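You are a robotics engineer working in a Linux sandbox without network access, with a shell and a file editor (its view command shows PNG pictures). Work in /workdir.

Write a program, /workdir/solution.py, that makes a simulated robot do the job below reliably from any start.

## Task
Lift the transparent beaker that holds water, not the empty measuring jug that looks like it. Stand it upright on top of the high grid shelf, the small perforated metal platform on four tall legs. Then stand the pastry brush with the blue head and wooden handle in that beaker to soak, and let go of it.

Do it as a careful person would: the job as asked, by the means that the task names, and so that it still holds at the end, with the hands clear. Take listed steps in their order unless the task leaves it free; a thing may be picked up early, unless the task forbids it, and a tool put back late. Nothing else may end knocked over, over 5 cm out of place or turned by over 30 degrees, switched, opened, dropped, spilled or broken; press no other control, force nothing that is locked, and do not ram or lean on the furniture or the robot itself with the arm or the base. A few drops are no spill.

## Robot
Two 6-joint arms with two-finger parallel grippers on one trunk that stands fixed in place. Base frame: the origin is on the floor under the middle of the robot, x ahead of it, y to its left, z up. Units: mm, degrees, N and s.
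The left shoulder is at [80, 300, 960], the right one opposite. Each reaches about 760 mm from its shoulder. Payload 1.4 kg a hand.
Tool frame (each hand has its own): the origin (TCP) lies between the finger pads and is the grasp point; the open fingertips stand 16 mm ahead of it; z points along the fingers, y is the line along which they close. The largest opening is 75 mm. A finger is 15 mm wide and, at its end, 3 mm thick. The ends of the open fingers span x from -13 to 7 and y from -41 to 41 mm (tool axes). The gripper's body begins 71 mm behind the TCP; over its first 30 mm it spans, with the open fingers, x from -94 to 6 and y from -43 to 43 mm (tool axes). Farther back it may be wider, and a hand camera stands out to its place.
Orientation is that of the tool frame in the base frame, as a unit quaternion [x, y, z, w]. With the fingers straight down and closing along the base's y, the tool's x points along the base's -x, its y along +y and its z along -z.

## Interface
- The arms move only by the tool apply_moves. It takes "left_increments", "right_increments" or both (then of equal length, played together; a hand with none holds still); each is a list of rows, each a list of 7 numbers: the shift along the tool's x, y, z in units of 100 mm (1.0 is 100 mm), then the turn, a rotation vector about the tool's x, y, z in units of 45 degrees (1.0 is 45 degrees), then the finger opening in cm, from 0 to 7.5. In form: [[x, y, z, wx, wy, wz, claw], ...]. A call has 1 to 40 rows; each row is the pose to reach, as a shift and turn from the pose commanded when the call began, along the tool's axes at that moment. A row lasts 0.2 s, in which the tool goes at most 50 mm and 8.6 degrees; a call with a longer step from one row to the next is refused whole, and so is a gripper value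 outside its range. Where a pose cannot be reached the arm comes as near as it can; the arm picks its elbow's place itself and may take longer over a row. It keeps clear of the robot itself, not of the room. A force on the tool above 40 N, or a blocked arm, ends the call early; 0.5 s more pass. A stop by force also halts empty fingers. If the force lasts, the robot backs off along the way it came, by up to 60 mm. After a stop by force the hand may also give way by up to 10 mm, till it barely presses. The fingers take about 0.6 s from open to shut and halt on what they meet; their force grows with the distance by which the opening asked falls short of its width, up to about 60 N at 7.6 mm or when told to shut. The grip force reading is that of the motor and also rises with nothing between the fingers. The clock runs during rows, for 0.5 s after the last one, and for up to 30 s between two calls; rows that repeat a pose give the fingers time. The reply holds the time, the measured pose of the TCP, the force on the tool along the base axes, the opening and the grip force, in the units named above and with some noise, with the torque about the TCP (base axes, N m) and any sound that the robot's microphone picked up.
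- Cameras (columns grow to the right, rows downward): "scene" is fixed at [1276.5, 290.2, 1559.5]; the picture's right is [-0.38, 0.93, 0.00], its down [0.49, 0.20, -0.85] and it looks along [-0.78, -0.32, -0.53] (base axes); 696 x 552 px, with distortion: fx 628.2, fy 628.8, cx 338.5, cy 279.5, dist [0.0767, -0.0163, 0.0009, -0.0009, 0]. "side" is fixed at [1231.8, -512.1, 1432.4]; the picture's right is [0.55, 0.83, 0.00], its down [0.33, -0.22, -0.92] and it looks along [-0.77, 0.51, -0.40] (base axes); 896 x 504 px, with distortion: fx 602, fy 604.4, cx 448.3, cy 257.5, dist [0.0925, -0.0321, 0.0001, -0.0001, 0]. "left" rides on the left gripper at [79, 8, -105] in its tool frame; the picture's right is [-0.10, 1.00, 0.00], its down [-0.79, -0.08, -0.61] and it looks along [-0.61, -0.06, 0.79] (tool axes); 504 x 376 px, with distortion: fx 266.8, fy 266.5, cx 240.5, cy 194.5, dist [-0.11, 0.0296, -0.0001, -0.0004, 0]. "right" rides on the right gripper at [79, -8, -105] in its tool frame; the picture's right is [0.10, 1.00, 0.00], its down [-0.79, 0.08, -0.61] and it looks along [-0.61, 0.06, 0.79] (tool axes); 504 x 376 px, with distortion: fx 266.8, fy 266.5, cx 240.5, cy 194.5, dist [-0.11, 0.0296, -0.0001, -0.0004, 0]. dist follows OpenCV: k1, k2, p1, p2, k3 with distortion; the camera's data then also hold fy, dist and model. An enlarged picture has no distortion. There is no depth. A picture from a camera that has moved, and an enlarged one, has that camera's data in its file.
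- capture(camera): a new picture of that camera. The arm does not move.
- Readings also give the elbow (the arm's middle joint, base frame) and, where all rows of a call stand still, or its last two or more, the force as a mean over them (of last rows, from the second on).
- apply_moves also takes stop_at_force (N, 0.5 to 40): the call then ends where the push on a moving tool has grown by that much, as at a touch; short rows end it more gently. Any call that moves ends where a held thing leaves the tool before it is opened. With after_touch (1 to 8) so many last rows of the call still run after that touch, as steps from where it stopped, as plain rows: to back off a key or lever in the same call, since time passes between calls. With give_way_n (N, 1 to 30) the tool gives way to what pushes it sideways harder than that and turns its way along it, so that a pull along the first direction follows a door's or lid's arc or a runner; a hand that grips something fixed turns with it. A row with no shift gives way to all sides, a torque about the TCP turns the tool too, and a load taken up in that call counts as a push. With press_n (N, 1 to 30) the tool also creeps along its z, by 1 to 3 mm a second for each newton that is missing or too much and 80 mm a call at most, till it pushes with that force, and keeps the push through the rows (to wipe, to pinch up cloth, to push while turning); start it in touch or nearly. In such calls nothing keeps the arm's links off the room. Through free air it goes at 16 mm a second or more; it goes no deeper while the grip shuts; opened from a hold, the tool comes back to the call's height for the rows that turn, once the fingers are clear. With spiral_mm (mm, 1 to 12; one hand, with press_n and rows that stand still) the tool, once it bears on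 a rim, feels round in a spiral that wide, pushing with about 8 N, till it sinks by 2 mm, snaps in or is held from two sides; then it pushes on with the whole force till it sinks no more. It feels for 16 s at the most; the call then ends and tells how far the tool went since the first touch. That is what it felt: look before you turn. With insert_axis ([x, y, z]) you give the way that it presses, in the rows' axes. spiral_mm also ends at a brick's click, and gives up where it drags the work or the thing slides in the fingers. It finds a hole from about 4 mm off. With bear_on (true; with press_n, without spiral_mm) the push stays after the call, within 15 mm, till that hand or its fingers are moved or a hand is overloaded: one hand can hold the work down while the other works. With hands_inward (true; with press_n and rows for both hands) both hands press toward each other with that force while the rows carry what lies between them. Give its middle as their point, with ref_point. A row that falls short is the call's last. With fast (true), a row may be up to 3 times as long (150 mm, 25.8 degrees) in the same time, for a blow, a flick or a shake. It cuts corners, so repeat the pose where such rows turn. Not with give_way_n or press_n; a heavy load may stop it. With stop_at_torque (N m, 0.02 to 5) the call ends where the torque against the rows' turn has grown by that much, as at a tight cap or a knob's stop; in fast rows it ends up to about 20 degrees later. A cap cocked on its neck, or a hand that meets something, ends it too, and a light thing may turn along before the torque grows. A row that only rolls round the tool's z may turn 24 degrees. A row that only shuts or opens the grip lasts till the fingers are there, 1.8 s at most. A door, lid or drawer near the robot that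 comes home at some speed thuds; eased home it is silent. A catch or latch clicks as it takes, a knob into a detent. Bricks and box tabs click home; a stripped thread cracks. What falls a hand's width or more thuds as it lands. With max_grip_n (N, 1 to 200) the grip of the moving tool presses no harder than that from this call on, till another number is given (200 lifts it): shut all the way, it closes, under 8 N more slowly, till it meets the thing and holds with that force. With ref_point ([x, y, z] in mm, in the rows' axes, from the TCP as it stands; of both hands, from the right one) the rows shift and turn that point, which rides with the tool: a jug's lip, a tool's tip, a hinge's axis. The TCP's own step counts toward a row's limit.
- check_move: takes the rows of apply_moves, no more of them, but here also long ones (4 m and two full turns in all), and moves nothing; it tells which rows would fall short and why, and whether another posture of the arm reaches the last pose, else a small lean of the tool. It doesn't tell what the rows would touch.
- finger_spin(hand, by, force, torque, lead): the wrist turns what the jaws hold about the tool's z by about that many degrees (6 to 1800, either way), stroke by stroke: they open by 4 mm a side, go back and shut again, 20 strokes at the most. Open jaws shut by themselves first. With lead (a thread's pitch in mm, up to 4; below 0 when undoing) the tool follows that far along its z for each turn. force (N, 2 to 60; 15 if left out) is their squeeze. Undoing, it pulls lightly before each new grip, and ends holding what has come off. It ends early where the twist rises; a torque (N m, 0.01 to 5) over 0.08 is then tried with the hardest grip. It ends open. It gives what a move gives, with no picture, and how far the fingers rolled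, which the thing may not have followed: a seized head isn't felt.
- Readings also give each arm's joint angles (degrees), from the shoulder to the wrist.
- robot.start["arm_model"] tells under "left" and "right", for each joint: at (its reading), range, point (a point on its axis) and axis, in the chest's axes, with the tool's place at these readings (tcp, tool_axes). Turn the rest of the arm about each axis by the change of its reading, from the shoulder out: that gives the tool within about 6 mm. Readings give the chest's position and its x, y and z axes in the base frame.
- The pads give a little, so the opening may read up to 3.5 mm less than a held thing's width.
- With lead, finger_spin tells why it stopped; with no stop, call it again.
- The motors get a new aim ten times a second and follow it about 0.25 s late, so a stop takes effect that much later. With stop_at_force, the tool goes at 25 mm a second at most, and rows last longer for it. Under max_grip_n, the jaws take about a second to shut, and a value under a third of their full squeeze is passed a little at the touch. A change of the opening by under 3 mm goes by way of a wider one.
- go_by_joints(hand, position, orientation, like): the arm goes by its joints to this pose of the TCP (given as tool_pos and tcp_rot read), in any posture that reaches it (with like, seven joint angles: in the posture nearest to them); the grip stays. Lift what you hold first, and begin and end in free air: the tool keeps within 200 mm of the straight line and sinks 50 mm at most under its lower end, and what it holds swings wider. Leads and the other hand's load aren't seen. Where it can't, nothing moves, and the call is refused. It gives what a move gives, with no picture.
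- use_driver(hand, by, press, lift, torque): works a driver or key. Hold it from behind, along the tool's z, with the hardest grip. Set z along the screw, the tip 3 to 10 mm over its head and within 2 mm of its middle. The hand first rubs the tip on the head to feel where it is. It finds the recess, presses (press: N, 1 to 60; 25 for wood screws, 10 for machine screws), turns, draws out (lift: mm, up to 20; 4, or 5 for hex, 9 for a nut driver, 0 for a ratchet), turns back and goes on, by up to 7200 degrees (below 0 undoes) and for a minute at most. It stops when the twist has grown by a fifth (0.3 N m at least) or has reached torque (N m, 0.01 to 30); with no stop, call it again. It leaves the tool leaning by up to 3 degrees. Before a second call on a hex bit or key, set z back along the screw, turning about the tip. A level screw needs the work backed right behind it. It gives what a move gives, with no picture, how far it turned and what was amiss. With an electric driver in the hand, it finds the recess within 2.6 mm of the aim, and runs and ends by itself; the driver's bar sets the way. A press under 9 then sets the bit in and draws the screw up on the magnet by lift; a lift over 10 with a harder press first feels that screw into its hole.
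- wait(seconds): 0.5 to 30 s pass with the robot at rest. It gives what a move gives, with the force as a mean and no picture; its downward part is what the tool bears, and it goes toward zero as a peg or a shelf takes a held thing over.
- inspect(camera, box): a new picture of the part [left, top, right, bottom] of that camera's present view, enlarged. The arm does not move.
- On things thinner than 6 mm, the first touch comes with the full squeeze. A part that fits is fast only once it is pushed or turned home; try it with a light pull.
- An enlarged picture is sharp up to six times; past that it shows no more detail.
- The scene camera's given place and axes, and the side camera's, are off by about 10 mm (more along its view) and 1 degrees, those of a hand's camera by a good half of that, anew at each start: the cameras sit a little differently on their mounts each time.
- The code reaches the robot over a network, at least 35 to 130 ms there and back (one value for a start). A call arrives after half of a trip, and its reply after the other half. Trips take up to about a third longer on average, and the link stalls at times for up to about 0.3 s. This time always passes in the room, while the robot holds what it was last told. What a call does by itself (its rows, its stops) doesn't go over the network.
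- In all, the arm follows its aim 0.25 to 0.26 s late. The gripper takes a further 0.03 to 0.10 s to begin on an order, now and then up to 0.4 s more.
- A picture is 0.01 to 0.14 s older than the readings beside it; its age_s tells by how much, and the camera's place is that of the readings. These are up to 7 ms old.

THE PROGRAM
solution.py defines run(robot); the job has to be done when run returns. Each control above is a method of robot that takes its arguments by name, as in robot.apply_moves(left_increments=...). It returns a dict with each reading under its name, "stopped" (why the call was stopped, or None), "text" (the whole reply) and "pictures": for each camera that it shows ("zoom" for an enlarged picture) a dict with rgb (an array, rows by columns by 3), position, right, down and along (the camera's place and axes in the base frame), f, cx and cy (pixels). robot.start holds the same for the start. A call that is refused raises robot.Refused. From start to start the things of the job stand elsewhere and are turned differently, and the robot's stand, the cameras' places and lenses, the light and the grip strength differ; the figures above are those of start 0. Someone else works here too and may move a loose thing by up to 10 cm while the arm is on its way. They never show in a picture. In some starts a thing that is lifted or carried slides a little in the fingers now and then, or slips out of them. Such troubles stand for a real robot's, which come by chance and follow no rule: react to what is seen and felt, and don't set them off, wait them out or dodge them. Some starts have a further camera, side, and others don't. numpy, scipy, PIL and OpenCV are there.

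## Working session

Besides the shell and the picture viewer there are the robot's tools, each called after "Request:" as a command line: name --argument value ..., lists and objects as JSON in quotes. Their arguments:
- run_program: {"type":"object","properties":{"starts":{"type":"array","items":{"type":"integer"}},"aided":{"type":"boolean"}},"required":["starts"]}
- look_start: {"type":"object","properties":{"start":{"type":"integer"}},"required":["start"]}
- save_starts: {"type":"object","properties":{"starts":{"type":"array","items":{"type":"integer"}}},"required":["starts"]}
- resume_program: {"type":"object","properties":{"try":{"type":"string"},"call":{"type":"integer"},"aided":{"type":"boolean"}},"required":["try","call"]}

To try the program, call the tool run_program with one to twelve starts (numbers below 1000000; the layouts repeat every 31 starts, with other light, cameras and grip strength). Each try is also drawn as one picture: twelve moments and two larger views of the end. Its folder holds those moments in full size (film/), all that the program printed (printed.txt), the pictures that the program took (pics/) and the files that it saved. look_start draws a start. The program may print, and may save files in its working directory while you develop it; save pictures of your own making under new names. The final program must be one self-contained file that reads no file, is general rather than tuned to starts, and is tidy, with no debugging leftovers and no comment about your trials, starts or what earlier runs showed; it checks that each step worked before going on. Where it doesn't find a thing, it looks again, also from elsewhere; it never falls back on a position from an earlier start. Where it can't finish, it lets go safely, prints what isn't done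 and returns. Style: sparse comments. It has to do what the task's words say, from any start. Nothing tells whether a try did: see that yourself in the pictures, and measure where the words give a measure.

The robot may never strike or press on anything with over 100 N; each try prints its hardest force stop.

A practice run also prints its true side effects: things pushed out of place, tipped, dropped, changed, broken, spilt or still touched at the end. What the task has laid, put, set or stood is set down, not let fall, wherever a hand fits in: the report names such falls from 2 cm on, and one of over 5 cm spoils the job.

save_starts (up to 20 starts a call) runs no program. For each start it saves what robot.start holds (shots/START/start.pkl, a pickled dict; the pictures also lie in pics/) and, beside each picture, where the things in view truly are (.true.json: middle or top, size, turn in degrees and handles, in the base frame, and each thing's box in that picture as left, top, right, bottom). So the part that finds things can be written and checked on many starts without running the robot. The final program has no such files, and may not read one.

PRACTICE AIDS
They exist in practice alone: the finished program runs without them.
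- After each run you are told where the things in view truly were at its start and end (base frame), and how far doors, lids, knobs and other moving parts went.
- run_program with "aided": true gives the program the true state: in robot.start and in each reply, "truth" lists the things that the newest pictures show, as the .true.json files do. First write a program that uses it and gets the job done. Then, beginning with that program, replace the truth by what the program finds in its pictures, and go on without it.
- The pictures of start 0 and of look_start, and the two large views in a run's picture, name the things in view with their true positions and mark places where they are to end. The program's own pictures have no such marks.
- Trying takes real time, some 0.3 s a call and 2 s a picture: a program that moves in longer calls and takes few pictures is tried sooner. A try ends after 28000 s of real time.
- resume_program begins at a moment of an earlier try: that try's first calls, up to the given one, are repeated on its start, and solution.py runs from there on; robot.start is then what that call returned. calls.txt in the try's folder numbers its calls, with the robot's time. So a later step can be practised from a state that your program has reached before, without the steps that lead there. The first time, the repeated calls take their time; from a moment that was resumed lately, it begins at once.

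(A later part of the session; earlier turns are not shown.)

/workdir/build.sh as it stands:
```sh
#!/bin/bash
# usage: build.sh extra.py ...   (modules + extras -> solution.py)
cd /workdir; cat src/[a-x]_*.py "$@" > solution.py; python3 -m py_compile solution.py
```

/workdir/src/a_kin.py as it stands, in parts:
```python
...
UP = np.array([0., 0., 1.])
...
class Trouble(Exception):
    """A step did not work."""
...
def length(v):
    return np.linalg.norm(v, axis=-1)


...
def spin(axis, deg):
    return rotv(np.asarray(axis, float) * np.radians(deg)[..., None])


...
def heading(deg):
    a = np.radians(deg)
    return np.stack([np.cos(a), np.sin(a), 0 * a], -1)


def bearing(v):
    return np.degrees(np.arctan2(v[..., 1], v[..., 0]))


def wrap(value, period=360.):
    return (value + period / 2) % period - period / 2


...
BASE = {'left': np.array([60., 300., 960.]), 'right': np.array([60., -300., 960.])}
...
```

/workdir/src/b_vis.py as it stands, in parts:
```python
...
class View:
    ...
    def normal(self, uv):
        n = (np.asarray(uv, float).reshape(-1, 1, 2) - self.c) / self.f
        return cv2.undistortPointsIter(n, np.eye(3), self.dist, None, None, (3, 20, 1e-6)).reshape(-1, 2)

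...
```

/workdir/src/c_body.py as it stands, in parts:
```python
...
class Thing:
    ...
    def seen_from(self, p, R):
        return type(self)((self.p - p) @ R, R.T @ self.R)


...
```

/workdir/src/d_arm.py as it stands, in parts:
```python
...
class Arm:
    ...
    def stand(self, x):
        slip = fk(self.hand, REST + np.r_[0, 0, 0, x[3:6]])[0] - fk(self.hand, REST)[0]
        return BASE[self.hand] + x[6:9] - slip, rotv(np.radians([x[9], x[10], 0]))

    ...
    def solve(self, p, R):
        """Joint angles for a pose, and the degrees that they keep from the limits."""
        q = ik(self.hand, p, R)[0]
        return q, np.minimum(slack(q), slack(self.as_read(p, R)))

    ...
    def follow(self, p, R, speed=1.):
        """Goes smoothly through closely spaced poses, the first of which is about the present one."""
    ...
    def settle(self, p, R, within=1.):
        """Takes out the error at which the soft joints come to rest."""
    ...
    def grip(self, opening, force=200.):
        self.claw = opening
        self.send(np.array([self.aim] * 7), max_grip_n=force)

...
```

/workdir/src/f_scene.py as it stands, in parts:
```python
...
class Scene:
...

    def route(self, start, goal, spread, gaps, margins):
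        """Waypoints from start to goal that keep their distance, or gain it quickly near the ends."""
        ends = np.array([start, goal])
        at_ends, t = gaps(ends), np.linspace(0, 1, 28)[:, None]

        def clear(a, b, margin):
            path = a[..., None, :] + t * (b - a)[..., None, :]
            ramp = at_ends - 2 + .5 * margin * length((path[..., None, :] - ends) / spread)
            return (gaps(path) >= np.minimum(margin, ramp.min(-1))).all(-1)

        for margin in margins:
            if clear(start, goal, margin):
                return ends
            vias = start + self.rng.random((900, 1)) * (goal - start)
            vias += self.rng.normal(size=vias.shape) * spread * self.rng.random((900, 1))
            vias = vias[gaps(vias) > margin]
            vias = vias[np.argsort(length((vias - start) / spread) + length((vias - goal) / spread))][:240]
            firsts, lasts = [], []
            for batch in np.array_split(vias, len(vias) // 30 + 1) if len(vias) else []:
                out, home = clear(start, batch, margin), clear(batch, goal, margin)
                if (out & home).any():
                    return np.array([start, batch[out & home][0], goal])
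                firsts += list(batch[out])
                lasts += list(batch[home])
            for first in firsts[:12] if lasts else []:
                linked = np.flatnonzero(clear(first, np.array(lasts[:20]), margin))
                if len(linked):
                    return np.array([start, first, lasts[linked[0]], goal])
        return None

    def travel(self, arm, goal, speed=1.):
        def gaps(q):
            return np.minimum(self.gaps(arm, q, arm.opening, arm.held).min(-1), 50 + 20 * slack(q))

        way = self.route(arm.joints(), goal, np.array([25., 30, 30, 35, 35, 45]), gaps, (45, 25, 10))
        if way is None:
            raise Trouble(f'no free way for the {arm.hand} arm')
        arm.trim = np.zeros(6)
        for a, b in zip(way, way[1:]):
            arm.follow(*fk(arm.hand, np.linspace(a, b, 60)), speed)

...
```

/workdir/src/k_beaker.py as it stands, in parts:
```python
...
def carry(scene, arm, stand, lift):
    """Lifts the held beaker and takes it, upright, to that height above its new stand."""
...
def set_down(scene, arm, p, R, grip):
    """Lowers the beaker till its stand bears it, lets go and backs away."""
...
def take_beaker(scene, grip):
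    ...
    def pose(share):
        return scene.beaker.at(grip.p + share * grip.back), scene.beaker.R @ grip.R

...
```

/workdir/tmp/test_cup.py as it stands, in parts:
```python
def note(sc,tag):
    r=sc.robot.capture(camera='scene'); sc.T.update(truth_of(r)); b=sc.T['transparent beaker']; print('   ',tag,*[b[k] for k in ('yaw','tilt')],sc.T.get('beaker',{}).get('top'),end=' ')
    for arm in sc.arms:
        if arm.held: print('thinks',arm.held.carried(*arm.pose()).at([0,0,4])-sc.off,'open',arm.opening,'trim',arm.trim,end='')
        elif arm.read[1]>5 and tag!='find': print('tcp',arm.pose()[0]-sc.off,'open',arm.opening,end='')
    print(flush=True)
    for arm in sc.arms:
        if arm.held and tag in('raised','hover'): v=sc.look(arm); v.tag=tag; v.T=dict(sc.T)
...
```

```bash
cd /workdir && cat src/k_beaker.py; cat tmp/dev_common.py tmp/test_cup.py; cat fake.py; cat tmp/pl1.py tmp/pl2.py
```

```text
# ---------------------------------------------------------------- moving the beaker

FIRM = 4.  # the least merit of a grip that may carry the beaker to the shelf


def handle_grips():
    turn, pitch, height = combos(np.arange(-97.5, 98, 7.5), [5, 10, 15, 20, 25, 30], [62, 70, 78, 86])
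    p, R = np.c_[0 * height - Beaker.HANDLE, 0 * height, height], tool_rot(turn, pitch)
    tool = tool_balls('right', 34.)
    P = p[:, None] + tool[:, :3] @ inverse(R)
    gap = np.minimum(Beaker.from_wall(P) - 4, Beaker.from_bridge(P)) - tool[:, 3]
    ok = (gap[:, :FINGERS].min(1) > 0) & (gap[:, FINGERS:].min(1) > 6)
    merit = 10 - np.abs(turn) / 40 - np.abs(pitch - 18) / 20 - np.abs(height - 70) / 16
    return SimpleNamespace(p=p[ok], R=R[ok], merit=merit[ok], back=(12 * UP - 65 * heading(turn))[ok], opening=34.)


def rim_grips():
    """One finger dips inside and the two pinch the wall; the flatter the hand, the farther it reaches."""
    place, way, pitch = combos(np.arange(0, 360, 5), [-1, 1], [7, 10, 12.5, 15, 17.5, 20, 22.5, 25, 30])
    along, depth = heading(place + 90 * way), np.minimum(42 * np.tan(np.radians(pitch)), 23)[:, None]
    R = spin(heading(place + 90), 6.2) @ tool_rot(place + 90 * way, pitch)
    p = ring(52.5, Beaker.HEIGHT - depth, place) + 15 * along - R @ [6, 0, 16]
    tool = tool_balls('right', 24.)
    P = p[:, None] + tool[:, :3] @ inverse(R)
    gap = np.min([Beaker.from_spout(P), Beaker.from_bridge(P), Beaker.from_handle(P)], 0) - tool[:, 3]
    ok = (gap.min(1) > 3) & ((Beaker.from_wall(P) - tool[:, 3])[:, FINGERS:].min(1) > 6)
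    merit = np.interp(pitch, [7, 15, 20, 25, 30], [0, 3, 5, 6.5, 7]) - np.maximum(8 - gap.min(1), 0) / 10
    return SimpleNamespace(p=p[ok], R=R[ok], merit=merit[ok], back=((depth + 20) * UP - 28 * along)[ok], opening=24.)


def comfort(scene, arm, p, R, opening, held=None, but=None):
    """Rates poses by their room to joint limits and obstacles: 0 is ample, -inf is not possible."""
    q, free = arm.solve(p, R)
    out, ok = np.full(free.shape, -np.inf), free > 0
    gap = scene.gaps(arm, q[ok], opening, held, but, alone=True).min(-1)
    out[ok] = np.where(gap > 7, np.minimum(gap - 20, 0) / 13 + np.minimum(free[ok] - 10, 0) / 10, -np.inf)
    return out


def ranked_grips(scene, beaker):
    """The grips that can be taken on a beaker standing there, the best first."""
    found = []
    for arm in scene.arms:
        for kind in (handle_grips(), rim_grips()):
            p, R = beaker.at(kind.p), beaker.R @ kind.R
            ease = np.min([comfort(scene, arm, p + share * kind.back @ beaker.R.T, R, kind.opening, but=scene.beaker)
                           for share in (0, 1)], 0)
            found += [SimpleNamespace(arm=arm, p=kind.p[k], R=kind.R[k], back=kind.back[k], opening=kind.opening,
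                                      merit=kind.merit[k], score=kind.merit[k] + ease[k])
                      for k in np.flatnonzero(ease > -np.inf)]
    return sorted(found, key=lambda grip: -grip.score)


def stands(scene, grip, feet, turns, hover):
    """Rates places where this grip could set the beaker down and leave it."""
    R = spin(UP, turns)
    return np.min([comfort(scene, grip.arm, feet + R @ (grip.p + step), R @ grip.R, grip.opening, but=scene.beaker)
                   for step in (0 * UP, hover * UP, grip.back)], 0)


def shelf_stand(scene, grip):
    turns, nearer = combos(np.arange(0, 360, 5), [0, 12])
    feet = scene.shelf.p + nearer[:, None] * heading(bearing(BASE[grip.arm.hand] - scene.shelf.p))
    ease = stands(scene, grip, feet, turns, 40) - nearer / 8
    swing = np.abs(grip.arm.solve(feet + spin(UP, turns) @ grip.p, spin(UP, turns) @ grip.R)[0][:, 4])
    k = np.argmax(ease - swing / 100)
    return Beaker(feet[k], spin(UP, turns[k])), ease[k]


def plan_shelving(scene, beaker):
    """The best firm grip together with a stand on the shelf, or None."""
    best, score = None, -np.inf
    grips = [grip for grip in ranked_grips(scene, beaker) if grip.merit >= FIRM]
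    for arm in scene.arms:
        for grip in [grip for grip in grips if grip.arm is arm][:120]:
            if grip.score > score:
                stand, ease = shelf_stand(scene, grip)
                if grip.score + ease > score:
                    best, score = (grip, stand), grip.score + ease
    return best


def plan_shift(scene):
    """A grip that only just reaches, and a stand nearby from which a firm one can take over."""
    beaker = scene.beaker
    x, y, turns = combos(np.arange(-90, 1, 15), np.arange(-60, 61, 15), np.arange(-45, 46, 15))
    feet, turns = beaker.p + np.c_[x, y, 0 * x], turns + bearing(beaker.R[:, 0])
    P = feet[:, None] + (Beaker.BALLS[:, :3] + 30 * UP) @ inverse(spin(UP, turns))
    ok = (scene.from_fixtures(P) - Beaker.BALLS[:, 3]).min(1) > 25
    ok &= scene.from_fixtures(feet[:, None] + ring(36, -2, np.arange(0, 360, 45))).max(1) < 0
    feet, turns = feet[ok], turns[ok]
    nearest = min(BASE.values(), key=lambda base: length(base - scene.shelf.p))
    far = np.minimum(length(feet - nearest), length(feet - .8 * Beaker.HANDLE * heading(turns) - nearest))
    fallback = None
    for grip in ranked_grips(scene, beaker)[:6]:
        rating = 10 * stands(scene, grip, feet, turns, 15) - far - length(feet - beaker.p) / 4
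        for k in np.argsort(-rating)[:60:6]:
            if rating[k] > -np.inf:
                plan = grip, Beaker(feet[k], spin(UP, turns[k]))
                if plan_shelving(scene, plan[1]):
                    return plan
                fallback = fallback or plan
    return fallback


def carry(scene, arm, stand, lift):
    """Lifts the held beaker and takes it, upright, to that height above its new stand."""
    hand = Thing(*arm.pose()).seen_from(*vars(arm.held.carried(*arm.pose())).values())

    def poses(states):
        R = spin(UP, states[..., 3])
        return states[..., :3] + R @ hand.p, R @ hand.R

    def gaps(states):
        q, free = arm.solve(*poses(states))
        return np.minimum(scene.gaps(arm, q, arm.opening, arm.held).min(-1), np.where(free < -.5, -999, 20 + 6 * free))

    now = arm.held.carried(*arm.pose())
    start = np.r_[now.p, bearing(now.R[:, 0])]
    goal = np.r_[stand.p + lift * UP, start[3] + wrap(bearing(stand.R[:, 0]) - start[3])]
    raised = start + np.r_[min(lift, 25) * (UP + .4 * heading(bearing(BASE[arm.hand] - now.p))), 0]
    way = scene.route(raised, goal, np.array([70., 70, 70, 25]), gaps, (40, 25, 12) if lift > 20 else (10,))
    if way is None:
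        raise Trouble('no free way for the beaker')
    arm.follow(*poses(np.linspace(start, raised, 30)), .2)
    arm.settle(*poses(raised), 4.)
    scene.note('raised')
    for a, b in zip(way, way[1:]):
        arm.follow(*poses(np.linspace(a, b, 40)), .5)
    arm.settle(*poses(goal), 3.)
    scene.note('hover')
    return poses(goal - [0, 0, lift, 0])


def set_down(scene, arm, p, R, grip):
    """Lowers the beaker till its stand bears it, lets go and backs away."""
    arm.line(p, R, .15)
    scene.note('down')
    held, arm.held, arm.trim = arm.held, None, np.zeros(6)
    arm.line(p - 4 * UP, R, .05)
    scene.note('borne')
    scene.beaker = held.carried(p, R)
    arm.line(arm.pose()[0] * UP + p * [1, 1, 0], R, .1)
    arm.grip(grip.opening)
    scene.note('open')
    arm.line(p + scene.beaker.R @ grip.back, R, .3)


def take_beaker(scene, grip):
    arm = grip.arm

    def pose(share):
        return scene.beaker.at(grip.p + share * grip.back), scene.beaker.R @ grip.R

    arm.grip(grip.opening)
    scene.travel(arm, arm.solve(*pose(1))[0])
    arm.settle(*pose(1), 2.)
    check_beaker(scene, arm)
    arm.line(*pose(.1), .3)
    arm.settle(*pose(0))
    check_beaker(scene, arm)
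    arm.grip(0.)
    scene.note('shut')
    if not 1.2 < arm.opening < grip.opening - 9:
        raise Trouble('the fingers did not get the beaker')
    arm.held, scene.beaker = scene.beaker.seen_from(*pose(0)), None


def shelve_beaker(scene):
    for _ in range(7):
        find_beaker(scene)
        if abs(scene.beaker.p[2] - scene.shelf.p[2]) < 10:
            return
        plan = plan_shelving(scene, scene.beaker)
        lift = 40 if plan else 12
        plan = plan or plan_shift(scene)
        if plan is None:
            raise Trouble('the beaker is out of reach')
        grip, stand = plan
        arm = grip.arm
        print('plan',arm.hand,grip.opening,grip.p,round(np.degrees(np.arcsin(-grip.R[2,2]))),round(bearing(grip.R[:,2])),round(grip.merit,1),round(grip.score,1),stand.p,round(bearing(stand.R[:,0])))
        park(scene, scene.other(arm))
        try:
            take_beaker(scene, grip)
            set_down(scene, arm, *carry(scene, arm, stand, lift), grip)
        except Trouble as trouble:
            print(trouble)
            scene.note('trouble')
            arm.held = None
            arm.grip(grip.opening)
            p, R = arm.pose()
            arm.line(p + R @ grip.R.T @ grip.back, R, .3)
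    raise Trouble('the beaker could not be put on the shelf')


import pickle, time
np.set_printoptions(suppress=True,linewidth=220,precision=1)
def truth_of(r): return {t['name']: t for t in r['truth']}
def true_beaker(T):
    b=T['transparent beaker']; c=np.array(b['centre'])+13*heading(b['yaw']); c[2]=b['foot_top_z'][0]
    return Beaker(c,spin(UP,b['yaw']))
def true_brush(T):
    r=T['pastry brush']; e=heading(r['yaw'])
    return Brush(np.array(r['centre'])+103*e-.5*UP,spin(UP,r['yaw']+180))
def dump(scene,**more):
    pickle.dump(dict(views=[dict(rgb=v.rgb,position=v.p,right=v.R[:,0],down=v.R[:,1],along=v.R[:,2],f=v.f[0],fy=v.f[1],cx=v.c[0],cy=v.c[1],dist=v.dist,hand=v.arm.hand,read=v.read,opening=v.opening,tool=v.arm.true(v.read,v.arm.errors,v.load),tag=getattr(v,'tag',''),T=getattr(v,'T',None)) for v in scene.views],
        shelf=(scene.shelf.p,scene.shelf.R) if scene.shelf else None,plate=scene.plate,errors=[a.errors for a in scene.arms],**more),open('views.pkl','wb'))
def note(sc,tag):
    r=sc.robot.capture(camera='scene'); sc.T.update(truth_of(r)); b=sc.T['transparent beaker']; print('   ',tag,*[b[k] for k in ('yaw','tilt')],sc.T.get('beaker',{}).get('top'),end=' ')
    for arm in sc.arms:
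        if arm.held: print('thinks',arm.held.carried(*arm.pose()).at([0,0,4])-sc.off,'open',arm.opening,'trim',arm.trim,end='')
        elif arm.read[1]>5 and tag!='find': print('tcp',arm.pose()[0]-sc.off,'open',arm.opening,end='')
    print(flush=True)
    for arm in sc.arms:
        if arm.held and tag in('raised','hover'): v=sc.look(arm); v.tag=tag; v.T=dict(sc.T)
Scene.note=note
def find_beaker(sc):
    n=len(sc.views); sc.note('find'); c=true_beaker(sc.T); c.p+=sc.off; sc.beaker=c; sc.unseen=12.
    own=[]
    for arm in sc.arms[::-1]:
        v=sc.view_from(arm,c.at(np.r_[ring(60,110,np.arange(0,360,60)),[[0,0,0],[-90,0,20],[-90,0,110]]]),far=(190,330),steep=(20,70),earlier=own)
        if v: own.append(v); v.tag='find'; v.T=dict(sc.T)
    sc.note('find'); c=true_beaker(sc.T); c.p+=sc.off; sc.beaker=c
def check_beaker(sc,arm):
    v=sc.look(arm); v.tag='check'; v.T=dict(sc.T)
def run(robot):
    sc=Scene(robot); sc.T=T=truth_of(robot.start)
    find_shelf(sc)
    for arm in sc.arms[::-1]:
        learn_arm(sc,arm); park(sc,arm)
    sc.off=sc.shelf.p-T['high grid shelf']['top']; print('off',sc.off,len(sc.views))
    try: shelve_beaker(sc)
    finally: dump(sc,T=T,off=sc.off)
"""Kinematic stand-in for offline planning checks."""
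import sys,time,glob,pickle; sys.path.insert(0,'/workdir')
from dev import *
from summ import truth
exec(''.join(open(f).read() for f in sorted(glob.glob('/workdir/src/[a-x]_*.py'))))
np.set_printoptions(suppress=True,linewidth=220,precision=1)
class Fake:
    class Refused(Exception): pass
    def __init__(s,n):
        s.start=pickle.load(open(f'/workdir/shots/{n}/start.pkl','rb')); s.t=0; s.calls=0
        s.P={h:(np.array(s.start[h+'_tool_pos']),Rotation.from_quat(s.start[h+'_tcp_rot']).as_matrix()) for h in HANDS}; s.o={h:75. for h in HANDS}
    def reply(s):
        r={'stopped':None}
        for h in HANDS: r.update({h+'_tool_pos':s.P[h][0],h+'_tcp_rot':Rotation.from_matrix(s.P[h][1]).as_quat(),h+'_opening':s.o[h],h+'_force':np.zeros(3)})
        return r
    def apply_moves(s,**k):
        for h in HANDS:
            if h+'_increments' in k:
                r=np.array(k[h+'_increments']); assert len(r)<=40; d=np.diff(np.r_[np.zeros((1,6)),r[:,:6]],axis=0)
                assert length(d[:,:3]).max()<.5 and length(d[:,3:]).max()*45<8.6,(length(d[:,:3]).max(),length(d[:,3:]).max()*45)
                p,R=s.P[h]; s.P[h]=p+R@r[-1,:3]*100,R@rotv(r[-1,3:6]*np.pi/4); s.o[h]=r[-1,6]*10; s.t+=.2*len(r)+.5; s.calls+=1
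        return s.reply()
    def wait(s,seconds): s.t+=seconds; return s.reply()
def true_things(T):
    b=T['transparent beaker']; c=np.array(b['centre'])+13*heading(b['yaw']); c[2]=b['foot_top_z'][0]
    r=T['pastry brush']; e=heading(r['yaw'])
    return Beaker(c,spin(UP,b['yaw'])),Brush(np.array(r['centre'])+103*e-.5*UP,spin(UP,r['yaw']+180))
def staged(n,cls=None):
    sc=(cls or Scene)(Fake(n)); T=truth(n)
    sc.shelf=Thing(T['high grid shelf']['top'],np.eye(3)); sc.plate=np.array([38,102,-999.]),np.array([400,292,-168.])
    sc.beaker,sc.brush=true_things(T)
    for a in sc.arms:
        a.known=True; a.follow(*fk(a.hand,np.linspace(a.joints(),[0,-5,80,70,0,0],30)))
    return sc
import sys; sys.path.insert(0,'.')
from fake import *
Scene.note=lambda *a:None
def check_beaker(*a): pass
import fake; fake.check_beaker=check_beaker
for n in map(int,sys.argv[1:]) if sys.argv[1:] else range(31):
    sc=staged(n); sc.brush=None; sc.unseen=12.
    for k in range(3):
        t=time.time(); plan=plan_shelving(sc,sc.beaker); lift=40 if plan else 12; plan=plan or plan_shift(sc)
        if not plan: print(n,'NONE'); break
        grip,stand=plan; arm=grip.arm; q=arm.solve(sc.beaker.at(grip.p),sc.beaker.R@grip.R)[0]
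        print(n,'shelf' if lift==40 else 'SHIFT',arm.hand,grip.opening,'pitch',round(np.degrees(np.arcsin(-grip.R[2,2]))),'turn',round(bearing(grip.R[:,2])),'h',round(grip.p[2]),round(grip.merit,1),round(grip.score,1),'q3',round(q[2]),stand.p,round(bearing(stand.R[:,0])),'t %.1f'%(time.time()-t),end=' ')
        try:
            park(sc,sc.other(arm)); g=arm.grip; arm.grip=lambda o,g=g:g(o or 6.); take_beaker(sc,grip); set_down(sc,arm,*carry(sc,arm,stand,lift),grip); print('ok %.1f'%(time.time()-t))
        except Trouble as e: print('!!',e); break
        if lift==40: break
import sys; sys.path.insert(0,'.')
from fake import *
import fake
Scene.note=lambda *a:None
fake.check_beaker=lambda *a:None
old=Scene.route
def route(s,start,goal,spread,gaps,margins):
    w=old(s,start,goal,spread,gaps,margins)
    if w is None:
        print('start',start,'goal',goal,gaps(np.array([start,goal]))); print(gaps(np.linspace(start,goal,20)))
        for d in np.eye(4)*[30,30,30,15]: print(d,gaps(np.array([start+d,start-d,goal+d,goal-d])))
    return w
Scene.route=route
for n in (2,9,18):
    sc=staged(n); sc.brush=None; sc.unseen=12.
    for k in range(2):
        plan=plan_shelving(sc,sc.beaker); lift=40 if plan else 12; grip,stand=plan or plan_shift(sc); arm=grip.arm
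        try:
            park(sc,sc.other(arm)); g=arm.grip; arm.grip=lambda o,g=g:g(o or 6.); take_beaker(sc,grip); set_down(sc,arm,*carry(sc,arm,stand,lift),grip)
        except Trouble as e: print('!!',e); break
```

```bash
cd /workdir && python - <<'EOF'
import re
s=open('src/f_scene.py').read()
a=s.index('    def route(self'); b=s.index('    def travel(self')
s=s[:a]+'''    def route(self, start, goal, spread, gaps, margins):
        """Waypoints from start to goal that keep their distance, or gain it near the ends."""
        ends = np.array([start, goal])
        at_ends = gaps(ends)

        def clear(a, b, count):
            path = a[..., None, :] + np.linspace(0, 1, count)[:, None] * (b - a)[..., None, :]
            ramp = at_ends - 2 + .4 * margin * length((path[..., None, :] - ends) / spread)
            return (gaps(path) >= np.minimum(margin, ramp.min(-1))).all(-1)

        def shortened(way):
            way = np.concatenate([np.linspace(a, b, 4)[:-1] for a, b in zip(way, way[1:])] + [way[-1:]])
            kept = [0]
            while kept[-1] < len(way) - 1:
                free = np.flatnonzero(clear(way[kept[-1]], way[kept[-1] + 1:], 36))
                kept.append(kept[-1] + 1 + free.max(initial=0))
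            return way[kept]

        for margin in margins:
            if clear(start, goal, 48):
                return ends
            trees = [[start]], [[goal]]
            for k in range(24):
                mine, theirs = trees[k % 2], trees[1 - k % 2]
                tips, far = (np.array([branch[-1] for branch in tree]) for tree in (mine, theirs))
                aims = start + self.rng.uniform(-.2, 1.2, (40, 1)) * (goal - start)
                aims += self.rng.normal(size=aims.shape) * spread * self.rng.uniform(.2, 1.3, (40, 1))
                near = cdist(aims / spread, tips / spread).argmin(1)
                steps = aims - tips[near]
                aims = tips[near] + steps / np.maximum(length(steps / spread) / self.rng.uniform(.3, 1.3, 40), 1)[:, None]
                grown = [mine[j] + [aim] for j, aim, ok in zip(near, aims, clear(tips[near], aims, 8)) if ok]
                if not grown:
                    continue
                mine += grown
                tips = np.array([branch[-1] for branch in grown])
                near = cdist(tips / spread, far / spread).argmin(1)
                ways = [np.array(grown[j] + theirs[near[j]][::-1])[::1 - 2 * (k % 2)]
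                        for j in np.flatnonzero(clear(tips, far[near], 28))]
                if ways:
                    way = min(ways, key=lambda way: length(np.diff(way, axis=0) / spread).sum())
                    return shortened(shortened(way)[::-1])[::-1]
        return None

'''+s[b:]
open('src/f_scene.py','w').write(s)
s=open('src/k_beaker.py').read()
a=s.index('def carry('); b=s.index('def set_down(')
s=s[:a]+'''def carry(scene, arm, grip, source, stand, lift):
    """Lifts the held beaker and takes it, upright, to that height above its new stand."""
    def poses(states):
        R = spin(UP, states[..., 3])
        return states[..., :3] + R @ grip.p, R @ grip.R

    def gaps(states):
        q, free = arm.solve(*poses(states))
        return np.minimum(scene.gaps(arm, q, arm.opening, arm.held).min(-1), np.where(free < -.5, -999, 20 + 6 * free))

    start = np.r_[source.p, bearing(source.R[:, 0])]
    goal = np.r_[stand.p + lift * UP, start[3] + wrap(bearing(stand.R[:, 0]) - start[3])]
    raised = start + np.r_[min(lift, 25) * (UP + .4 * heading(bearing(BASE[arm.hand] - source.p))), 0]
    way = scene.route(raised, goal, np.array([70., 70, 70, 25]), gaps, (40, 25, 12) if lift > 20 else (10,))
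    if way is None:
        raise Trouble('no free way for the beaker')
    arm.follow(*poses(np.linspace(start, raised, 30)), .2)
    arm.settle(*poses(raised), 4.)
    scene.note('raised')
    for a, b in zip(way, way[1:]):
        arm.follow(*poses(np.linspace(a, b, 40)), .5)
    arm.settle(*poses(goal), 3.)
    scene.note('hover')
    return poses(goal - [0, 0, lift, 0])


'''+s[b:]
s=s.replace("    arm.held, scene.beaker = scene.beaker.seen_from(*pose(0)), None\n","    source, arm.held, scene.beaker = scene.beaker, scene.beaker.seen_from(*pose(0)), None\n    return source\n")
s=s.replace("""            take_beaker(scene, grip)
            set_down(scene, arm, *carry(scene, arm, stand, lift), grip)""","""            source = take_beaker(scene, grip)
            set_down(scene, arm, *carry(scene, arm, grip, source, stand, lift), grip)""")
open('src/k_beaker.py','w').write(s)
s=open('tmp/pl1.py').read()
s=s.replace("take_beaker(sc,grip); set_down(sc,arm,*carry(sc,arm,stand,lift),grip)","src=take_beaker(sc,grip); set_down(sc,arm,*carry(sc,arm,grip,src,stand,lift),grip)")
open('tmp/pl1.py','w').write(s)
EOF
time python tmp/pl1.py 2>&1 | tail -40
```

```text
0 shelf right 34.0 pitch 25 turn 0 h 70 9.6 9.6 q3 49 [ 631. -252. 1041.] 5 t 0.1 ok 0.5
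1 shelf right 24.0 pitch 30 turn -164 h 100 7.0 7.0 q3 43 [ 581. -252. 1041.] 175 t 0.1 ok 0.8
2 SHIFT right 24.0 pitch 12 turn -56 h 110 1.9 0.9 q3 28 [714.8 -58.  873. ] 61 t 0.2 ok 0.4
2 shelf right 24.0 pitch 25 turn -38 h 103 6.5 6.5 q3 40 [ 631. -252. 1041.] 50 t 0.1 ok 0.6
3 shelf left 34.0 pitch 20 turn 38 h 78 8.5 8.1 q3 41 [ 581. -152. 1041.] -75 t 0.1 ok 0.6
4 shelf right 34.0 pitch 25 turn 0 h 70 9.6 9.6 q3 52 [ 631. -202. 1041.] 10 t 0.4 ok 0.9
5 shelf right 34.0 pitch 20 turn -60 h 70 8.4 7.4 q3 86 [ 581. -252. 1041.] 55 t 0.1 ok 0.7
6 shelf right 34.0 pitch 25 turn 38 h 70 8.7 8.7 q3 38 [ 631. -202. 1041.] -25 t 0.4 ok 0.9
7 shelf left 34.0 pitch 25 turn 0 h 70 9.6 9.6 q3 84 [ 581. -152. 1041.] -40 t 0.1 ok 0.5
8 shelf right 24.0 pitch 25 turn -138 h 103 6.4 5.6 q3 29 [ 631. -202. 1041.] 165 t 0.1 ok 1.1
9 SHIFT left 24.0 pitch 20 turn 138 h 106 5.0 4.5 q3 31 [658.6  12.2 873. ] -173 t 0.6 ok 0.7
9 shelf right 24.0 pitch 30 turn -159 h 100 7.0 6.9 q3 42 [ 581. -152. 1041.] 180 t 0.4 ok 1.6
10 shelf right 34.0 pitch 25 turn 0 h 70 9.6 9.6 q3 62 [ 581. -252. 1041.] 5 t 0.5 ok 1.1
11 shelf right 34.0 pitch 25 turn 7 h 70 9.5 9.4 q3 46 [ 581. -202. 1041.] 5 t 0.4 ok 1.1
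12 shelf right 34.0 pitch 25 turn 0 h 70 9.6 9.6 q3 57 [ 581. -152. 1041.] 15 t 0.1 ok 0.5
13 shelf right 34.0 pitch 25 turn 0 h 70 9.6 9.6 q3 73 [ 581. -202. 1041.] 10 t 0.3 ok 0.9
14 shelf right 34.0 pitch 25 turn 0 h 70 9.6 9.6 q3 66 [ 631. -252. 1041.] 5 t 0.2 ok 0.8
15 shelf right 34.0 pitch 25 turn 15 h 70 9.3 9.3 q3 48 [ 581. -202. 1041.] 0 t 0.4 ok 1.1
16 shelf right 24.0 pitch 30 turn 116 h 100 6.6 5.8 q3 47 [ 581. -252. 1041.] -105 t 0.1 ok 1.1
17 shelf right 34.0 pitch 25 turn 0 h 70 9.6 9.6 q3 73 [ 581. -202. 1041.] 10 t 0.3 ok 0.9
18 SHIFT right 24.0 pitch 7 turn -114 h 113 -0.5 -1.7 q3 33 [719.4   0.5 873. ] 91 t 0.2 ok 0.5
18 shelf right 24.0 pitch 22 turn -48 h 104 5.7 5.1 q3 31 [ 631. -202. 1041.] 65 t 0.1 ok 1.4
19 shelf right 34.0 pitch 25 turn 0 h 70 9.6 9.6 q3 88 [ 581. -252. 1041.] 5 t 0.3 ok 0.8
20 shelf right 24.0 pitch 30 turn 149 h 100 7.0 7.0 q3 45 [ 581. -252. 1041.] -150 t 0.1 ok 1.0
21 shelf right 24.0 pitch 25 turn 48 h 103 6.3 5.3 q3 52 [ 581. -252. 1041.] -50 t 0.2 ok 1.1
22 shelf right 34.0 pitch 25 turn 0 h 70 9.6 9.6 q3 52 [ 631. -202. 1041.] 10 t 0.4 ok 1.0
23 shelf right 24.0 pitch 22 turn 132 h 104 5.8 5.2 q3 31 [ 631. -252. 1041.] -120 t 0.1 ok 1.0
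24 shelf right 34.0 pitch 25 turn 0 h 70 9.6 9.6 q3 69 [ 581. -202. 1041.] 10 t 0.2 ok 0.8
25 shelf right 24.0 pitch 30 turn -149 h 100 7.0 6.9 q3 36 [ 581. -202. 1041.] 165 t 0.3 ok 1.4
26 shelf right 24.0 pitch 25 turn 177 h 103 6.5 6.3 q3 38 [ 581. -202. 1041.] -160 t 0.1 ok 1.2
27 shelf right 34.0 pitch 25 turn -23 h 70 9.1 8.9 q3 85 [ 581. -252. 1041.] 25 t 0.1 ok 0.6
28 shelf right 34.0 pitch 20 turn 0 h 70 9.9 8.4 q3 31 [ 631. -152. 1041.] 15 t 0.2 ok 0.9
29 shelf right 24.0 pitch 30 turn -134 h 100 7.0 7.0 q3 41 [ 581. -202. 1041.] 150 t 0.4 ok 1.4
30 shelf right 24.0 pitch 22 turn -177 h 104 5.8 5.8 q3 38 [ 581. -202. 1041.] 180 t 0.3 ok 1.1
real	0m34.552s
user	0m33.641s
sys	0m1.193s
```

```bash
cd /workdir && ./build.sh tmp/dev_common.py tmp/test_cup.py && python -c "import solution"
```

```text
(no output)
```

Request:
run_program --starts '[0,5,3,28]' --aided true

```text
start 0: the program ran to its end; ended at 464 s after 152 calls; force stops 0; side effects: none; picture: runs/015_start0/film.png
truly, at the start (base frame, mm): transparent beaker middle [770.0, -71.0, 928.0], turned -4.0 degrees; high grid shelf top [631.0, -252.0, 1041.0], turned 0.0 degrees; pastry brush middle [568.0, -30.0, 866.0], turned -98.0 degrees; measuring cup middle [757.0, 296.0, 877.0], turned 0.0 degrees; wax paper box lid middle [772.0, 520.0, 919.0], turned to 18.6 degrees (shut 0.0, open 130.0); wax paper box middle [769.0, 532.0, 886.0], turned 18.0 degrees; wax paper roll middle [768.0, 534.0, 883.0], turned 18.0 degrees
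truly, at the end (base frame, mm): transparent beaker middle [613.0, -252.0, 1096.0], turned 5.0 degrees; high grid shelf top [631.0, -252.0, 1041.0], turned 0.0 degrees; pastry brush middle [568.0, -30.0, 866.0], turned -98.0 degrees; beaker top [626.0, -251.0, 1045.0], turned 5.0 degrees
truly, parts that move: wax paper box lid turns from 0 (shut) to 130 (open) degrees: 18.6 at the start, 18.6 to 18.6 on the way, 18.6 at the end
off [ 0.7 -0.4  0.9] 8
    find -4.0 0 None 
    find -4.0 0 [783.0, -72.0, 877.0] 
plan right 34.0 [-86.5   0.   70. ] 25 0 9.6 9.6 [ 631.7 -252.8 1041.5] 5
    shut -4.0 0 [783.0, -72.0, 877.0] tcp [692.9 -67.  940.7] open 17.3
    raised -4.0 1 [778.0, -73.0, 911.0] thinks [772.9 -74.6 905. ] open 17.3 trim [ 0.  -0.2  0.4 -0.2  0.  -0.1]
the right arm was stopped: stopped in row 17 (right hand): the held thing left the tool; the commanded pose is now the measured one
    trouble -8.0 0 [689.0, -73.0, 877.0] thinks [ 735.8  -78.1 1024.9] open 0.4 trim [0. 0. 0. 0. 0. 0.]
    find -8.0 0 [689.0, -73.0, 877.0] 
    find -8.0 0 [689.0, -73.0, 877.0] 
plan right 34.0 [-86.5   0.   70. ] 25 0 9.6 9.6 [ 631.9 -252.8 1041. ] 5
    shut -8.0 0 [689.0, -73.0, 877.0] tcp [602.6 -61.5 943. ] open 17.8
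    raised -8.0 0 [681.0, -76.0, 905.0] thinks [680.  -77.4 904.5] open 17.8 trim [-0.1 -0.9 -0.2  0.4 -0.  -0.1]
    hover 5.0 8 [616.0, -251.0, 1077.0] thinks [ 630.8 -251.5 1085.7] open 17.5 trim [-0.3 -0.3 -0.3  0.6  0.5 -0.2]
    down 5.0 7 [622.0, -251.0, 1049.0] thinks [ 635.3 -252.  1059.3] open 17.5 trim [-0.3 -0.3 -0.3  0.6  0.5 -0.2]
    borne 5.0 6 [625.0, -251.0, 1049.0] 
    open 5.0 0 [626.0, -251.0, 1045.0] 
    find 5.0 0 [626.0, -251.0, 1045.0] 
    find 5.0 0 [626.0, -251.0, 1045.0]

start 5: the program ran to its end; ended at 288 s after 98 calls; force stops 0; side effects: none; picture: runs/015_start5/film.png
truly, at the start (base frame, mm): transparent beaker middle [696.0, -80.0, 928.0], turned 47.0 degrees; high grid shelf top [581.0, -252.0, 1041.0], turned 0.0 degrees; pastry brush middle [547.0, 101.0, 866.0], turned 83.0 degrees; beaker top [705.0, -70.0, 877.0], turned 47.0 degrees; measuring cup middle [707.0, 296.0, 877.0], turned 0.0 degrees; wax paper box lid middle [722.0, 520.0, 919.0], turned to 18.6 degrees (shut 0.0, open 130.0); wax paper box middle [719.0, 532.0, 886.0], turned 18.0 degrees; wax paper roll middle [718.0, 534.0, 883.0], turned 18.0 degrees; measuring cup middle [771.0, 108.0, 875.0], turned 63.0 degrees; measuring cup middle [778.0, 113.0, 882.0], turned 63.0 degrees
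truly, at the end (base frame, mm): transparent beaker middle [576.0, -263.0, 1096.0], turned 58.0 degrees; high grid shelf top [581.0, -252.0, 1041.0], turned 0.0 degrees; pastry brush middle [547.0, 101.0, 866.0], turned 83.0 degrees; beaker top [583.0, -252.0, 1045.0], turned 58.0 degrees
truly, parts that move: wax paper box lid turns from 0 (shut) to 130 (open) degrees: 18.6 at the start, 18.6 to 18.6 on the way, 18.6 at the end
off [-1.5 -0.   1.8] 6
    find 47.0 0 [705.0, -70.0, 877.0] 
    find 47.0 0 [705.0, -70.0, 877.0] 
plan right 34.0 [-86.5   0.   70. ] 20 -60 8.4 7.4 [ 579.5 -252.  1042.8] 55
    shut 48.0 1 [706.0, -70.0, 877.0] tcp [ 646.  -133.2  944. ] open 17.4
    raised 48.0 1 [697.0, -73.0, 908.0] thinks [696.1 -73.  906.2] open 17.4 trim [-0.1 -0.2 -0.5  0.2  0.1  0.1]
    hover 56.0 1 [583.0, -252.0, 1087.0] thinks [ 581.  -252.5 1085. ] open 17.4 trim [-0.1  0.4 -0.2 -0.2  0.3  0.1]
    down 56.0 1 [582.0, -252.0, 1049.0] thinks [ 580.4 -252.7 1047.9] open 17.4 trim [-0.1  0.4 -0.2 -0.2  0.3  0.1]
    borne 56.0 0 [583.0, -252.0, 1045.0] 
    open 58.0 0 [583.0, -252.0, 1045.0] 
    find 58.0 0 [583.0, -252.0, 1045.0] 
    find 58.0 0 [583.0, -252.0, 1045.0]

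start 3: the program ran to its end; ended at 306 s after 97 calls; force stops 0; side effects: none; picture: runs/015_start3/film.png
truly, at the start (base frame, mm): transparent beaker middle [675.0, 23.0, 928.0], turned -100.0 degrees; high grid shelf top [581.0, -152.0, 1041.0], turned 0.0 degrees; pastry brush middle [553.0, 108.0, 866.0], turned -81.0 degrees; beaker top [673.0, 10.0, 877.0], turned -100.0 degrees; measuring cup middle [707.0, 396.0, 877.0], turned 0.0 degrees; measuring cup middle [771.0, 208.0, 875.0], turned 63.0 degrees; measuring cup middle [778.0, 213.0, 882.0], turned 63.0 degrees
truly, at the end (base frame, mm): transparent beaker middle [587.0, -136.0, 1096.0], turned -70.0 degrees; high grid shelf top [581.0, -152.0, 1041.0], turned 0.0 degrees; pastry brush middle [553.0, 108.0, 866.0], turned -81.0 degrees; beaker top [591.0, -149.0, 1045.0], turned -70.0 degrees
off [ 0.7  0.3 -1.4] 7
    find -100.0 0 [673.0, 10.0, 877.0] 
    find -100.0 0 [673.0, 10.0, 877.0] 
plan left 34.0 [-86.5   0.   70. ] 20 38 9.0 8.0 [ 581.3 -151.6 1039.7] -75
    shut -94.0 2 [685.0, 8.0, 878.0] tcp [689.3  94.2 949.9] open 17.9
    raised -94.0 3 [673.0, 13.0, 898.0] thinks [664.2  13.7 904.2] open 17.9 trim [-0.1 -0.1 -0.6 -0.   0.1  0.1]
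    hover -69.0 3 [589.0, -147.0, 1081.0] thinks [ 581.  -152.3 1087.3] open 17.8 trim [-0.   0.1  0.5 -0.9  0.1  0. ]
    down -69.0 2 [592.0, -150.0, 1046.0] thinks [ 582.6 -154.3 1052.2] open 17.8 trim [-0.   0.1  0.5 -0.9  0.1  0. ]
    borne -69.0 2 [591.0, -149.0, 1046.0] tcp [ 558.   -69.4 1117.5] open 17.8
    open -70.0 0 [591.0, -149.0, 1045.0] tcp [ 558.7  -69.8 1118.8] open 33.6
    find -70.0 0 [591.0, -149.0, 1045.0] 
    find -70.0 0 [591.0, -149.0, 1045.0]

start 28: the program ran to its end; ended at 298 s after 98 calls; force stops 0; side effects: none; picture: runs/015_start28/film.png
truly, at the start (base frame, mm): transparent beaker middle [781.0, 43.0, 928.0], turned 15.0 degrees; high grid shelf top [631.0, -152.0, 1041.0], turned 0.0 degrees; pastry brush middle [567.0, 183.0, 866.0], turned -103.0 degrees; beaker top [794.0, 46.0, 877.0], turned 15.0 degrees; measuring cup middle [757.0, 396.0, 877.0], turned 0.0 degrees; measuring cup middle [821.0, 208.0, 875.0], turned 63.0 degrees; measuring cup middle [828.0, 213.0, 882.0], turned 63.0 degrees
truly, at the end (base frame, mm): transparent beaker middle [622.0, -155.0, 1096.0], turned 13.0 degrees; high grid shelf top [631.0, -152.0, 1041.0], turned 0.0 degrees; pastry brush middle [567.0, 183.0, 866.0], turned -103.0 degrees; beaker top [634.0, -152.0, 1045.0], turned 13.0 degrees
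off [-0.8 -0.6  1.1] 6
    find 15.0 0 [794.0, 46.0, 877.0] 
    find 15.0 0 [794.0, 46.0, 877.0] 
plan right 34.0 [-86.5   0.   70. ] 20 0 9.9 8.6 [ 630.3 -152.4 1042. ] 15
    shut 13.0 0 [794.0, 46.0, 877.0] tcp [710.6  23.3 937.3] open 17.4
    raised 13.0 1 [794.0, 46.0, 877.0] thinks [784.   42.8 901.9] open 17.4 trim [-0.  -0.3  0.6 -0.8 -0.1 -0.2]
    hover 13.0 0 [636.0, -151.0, 1093.0] thinks [ 631.2 -151.6 1084.6] open 17.4 trim [ 0.   0.1  0.3 -0.5 -0.1 -0.1]
    down 13.0 0 [636.0, -151.0, 1056.0] thinks [ 631.3 -151.7 1048.1] open 17.4 trim [ 0.   0.1  0.3 -0.5 -0.1 -0.1]
    borne 13.0 1 [634.0, -152.0, 1045.0] 
    open 13.0 0 [634.0, -152.0, 1045.0] 
    find 13.0 0 [634.0, -152.0, 1045.0] 
    find 13.0 0 [634.0, -152.0, 1045.0]
```

```bash
cd /workdir && ls runs/015_start0 runs/015_start0/film && sed -n 25,60p runs/015_start0/calls.txt | cut -c1-200
```

```text
runs/015_start0:
calls.txt
film
film.png
pics
printed.txt
solution.py
views.pkl

runs/015_start0/film:
00_0s.png
01_36s.png
02_78s.png
03_104s.png
04_134s.png
05_184s.png
06_239s.png
07_280s.png
08_317s.png
09_363s.png
10_431s.png
11_464s.png
25 90.8 s apply_moves
26 92.7 s apply_moves
27 98.6 s apply_moves
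28 104.4 s apply_moves
29 110.8 s apply_moves
30 114.7 s apply_moves
31 115.8 s wait
32 115.9 s capture
33 119.4 s apply_moves
34 121.4 s apply_moves
35 125.2 s apply_moves
36 126.4 s wait
37 126.5 s capture
38 129.8 s apply_moves
39 133.9 s apply_moves
40 138.7 s apply_moves
41 139.8 s wait
42 139.9 s capture
43 147.5 s apply_moves
44 153.7 s apply_moves
45 159.9 s apply_moves
46 166.8 s apply_moves
47 170.4 s apply_moves
48 171.5 s wait
49 171.6 s capture
50 176.2 s apply_moves
51 184.2 s apply_moves
52 192.8 s apply_moves
53 192.9 s capture
54 197.9 s apply_moves
55 203.6 s apply_moves
56 204.7 s wait
57 204.8 s capture
58 212.9 s apply_moves
59 221.3 s apply_moves
60 222.4 s wait
```

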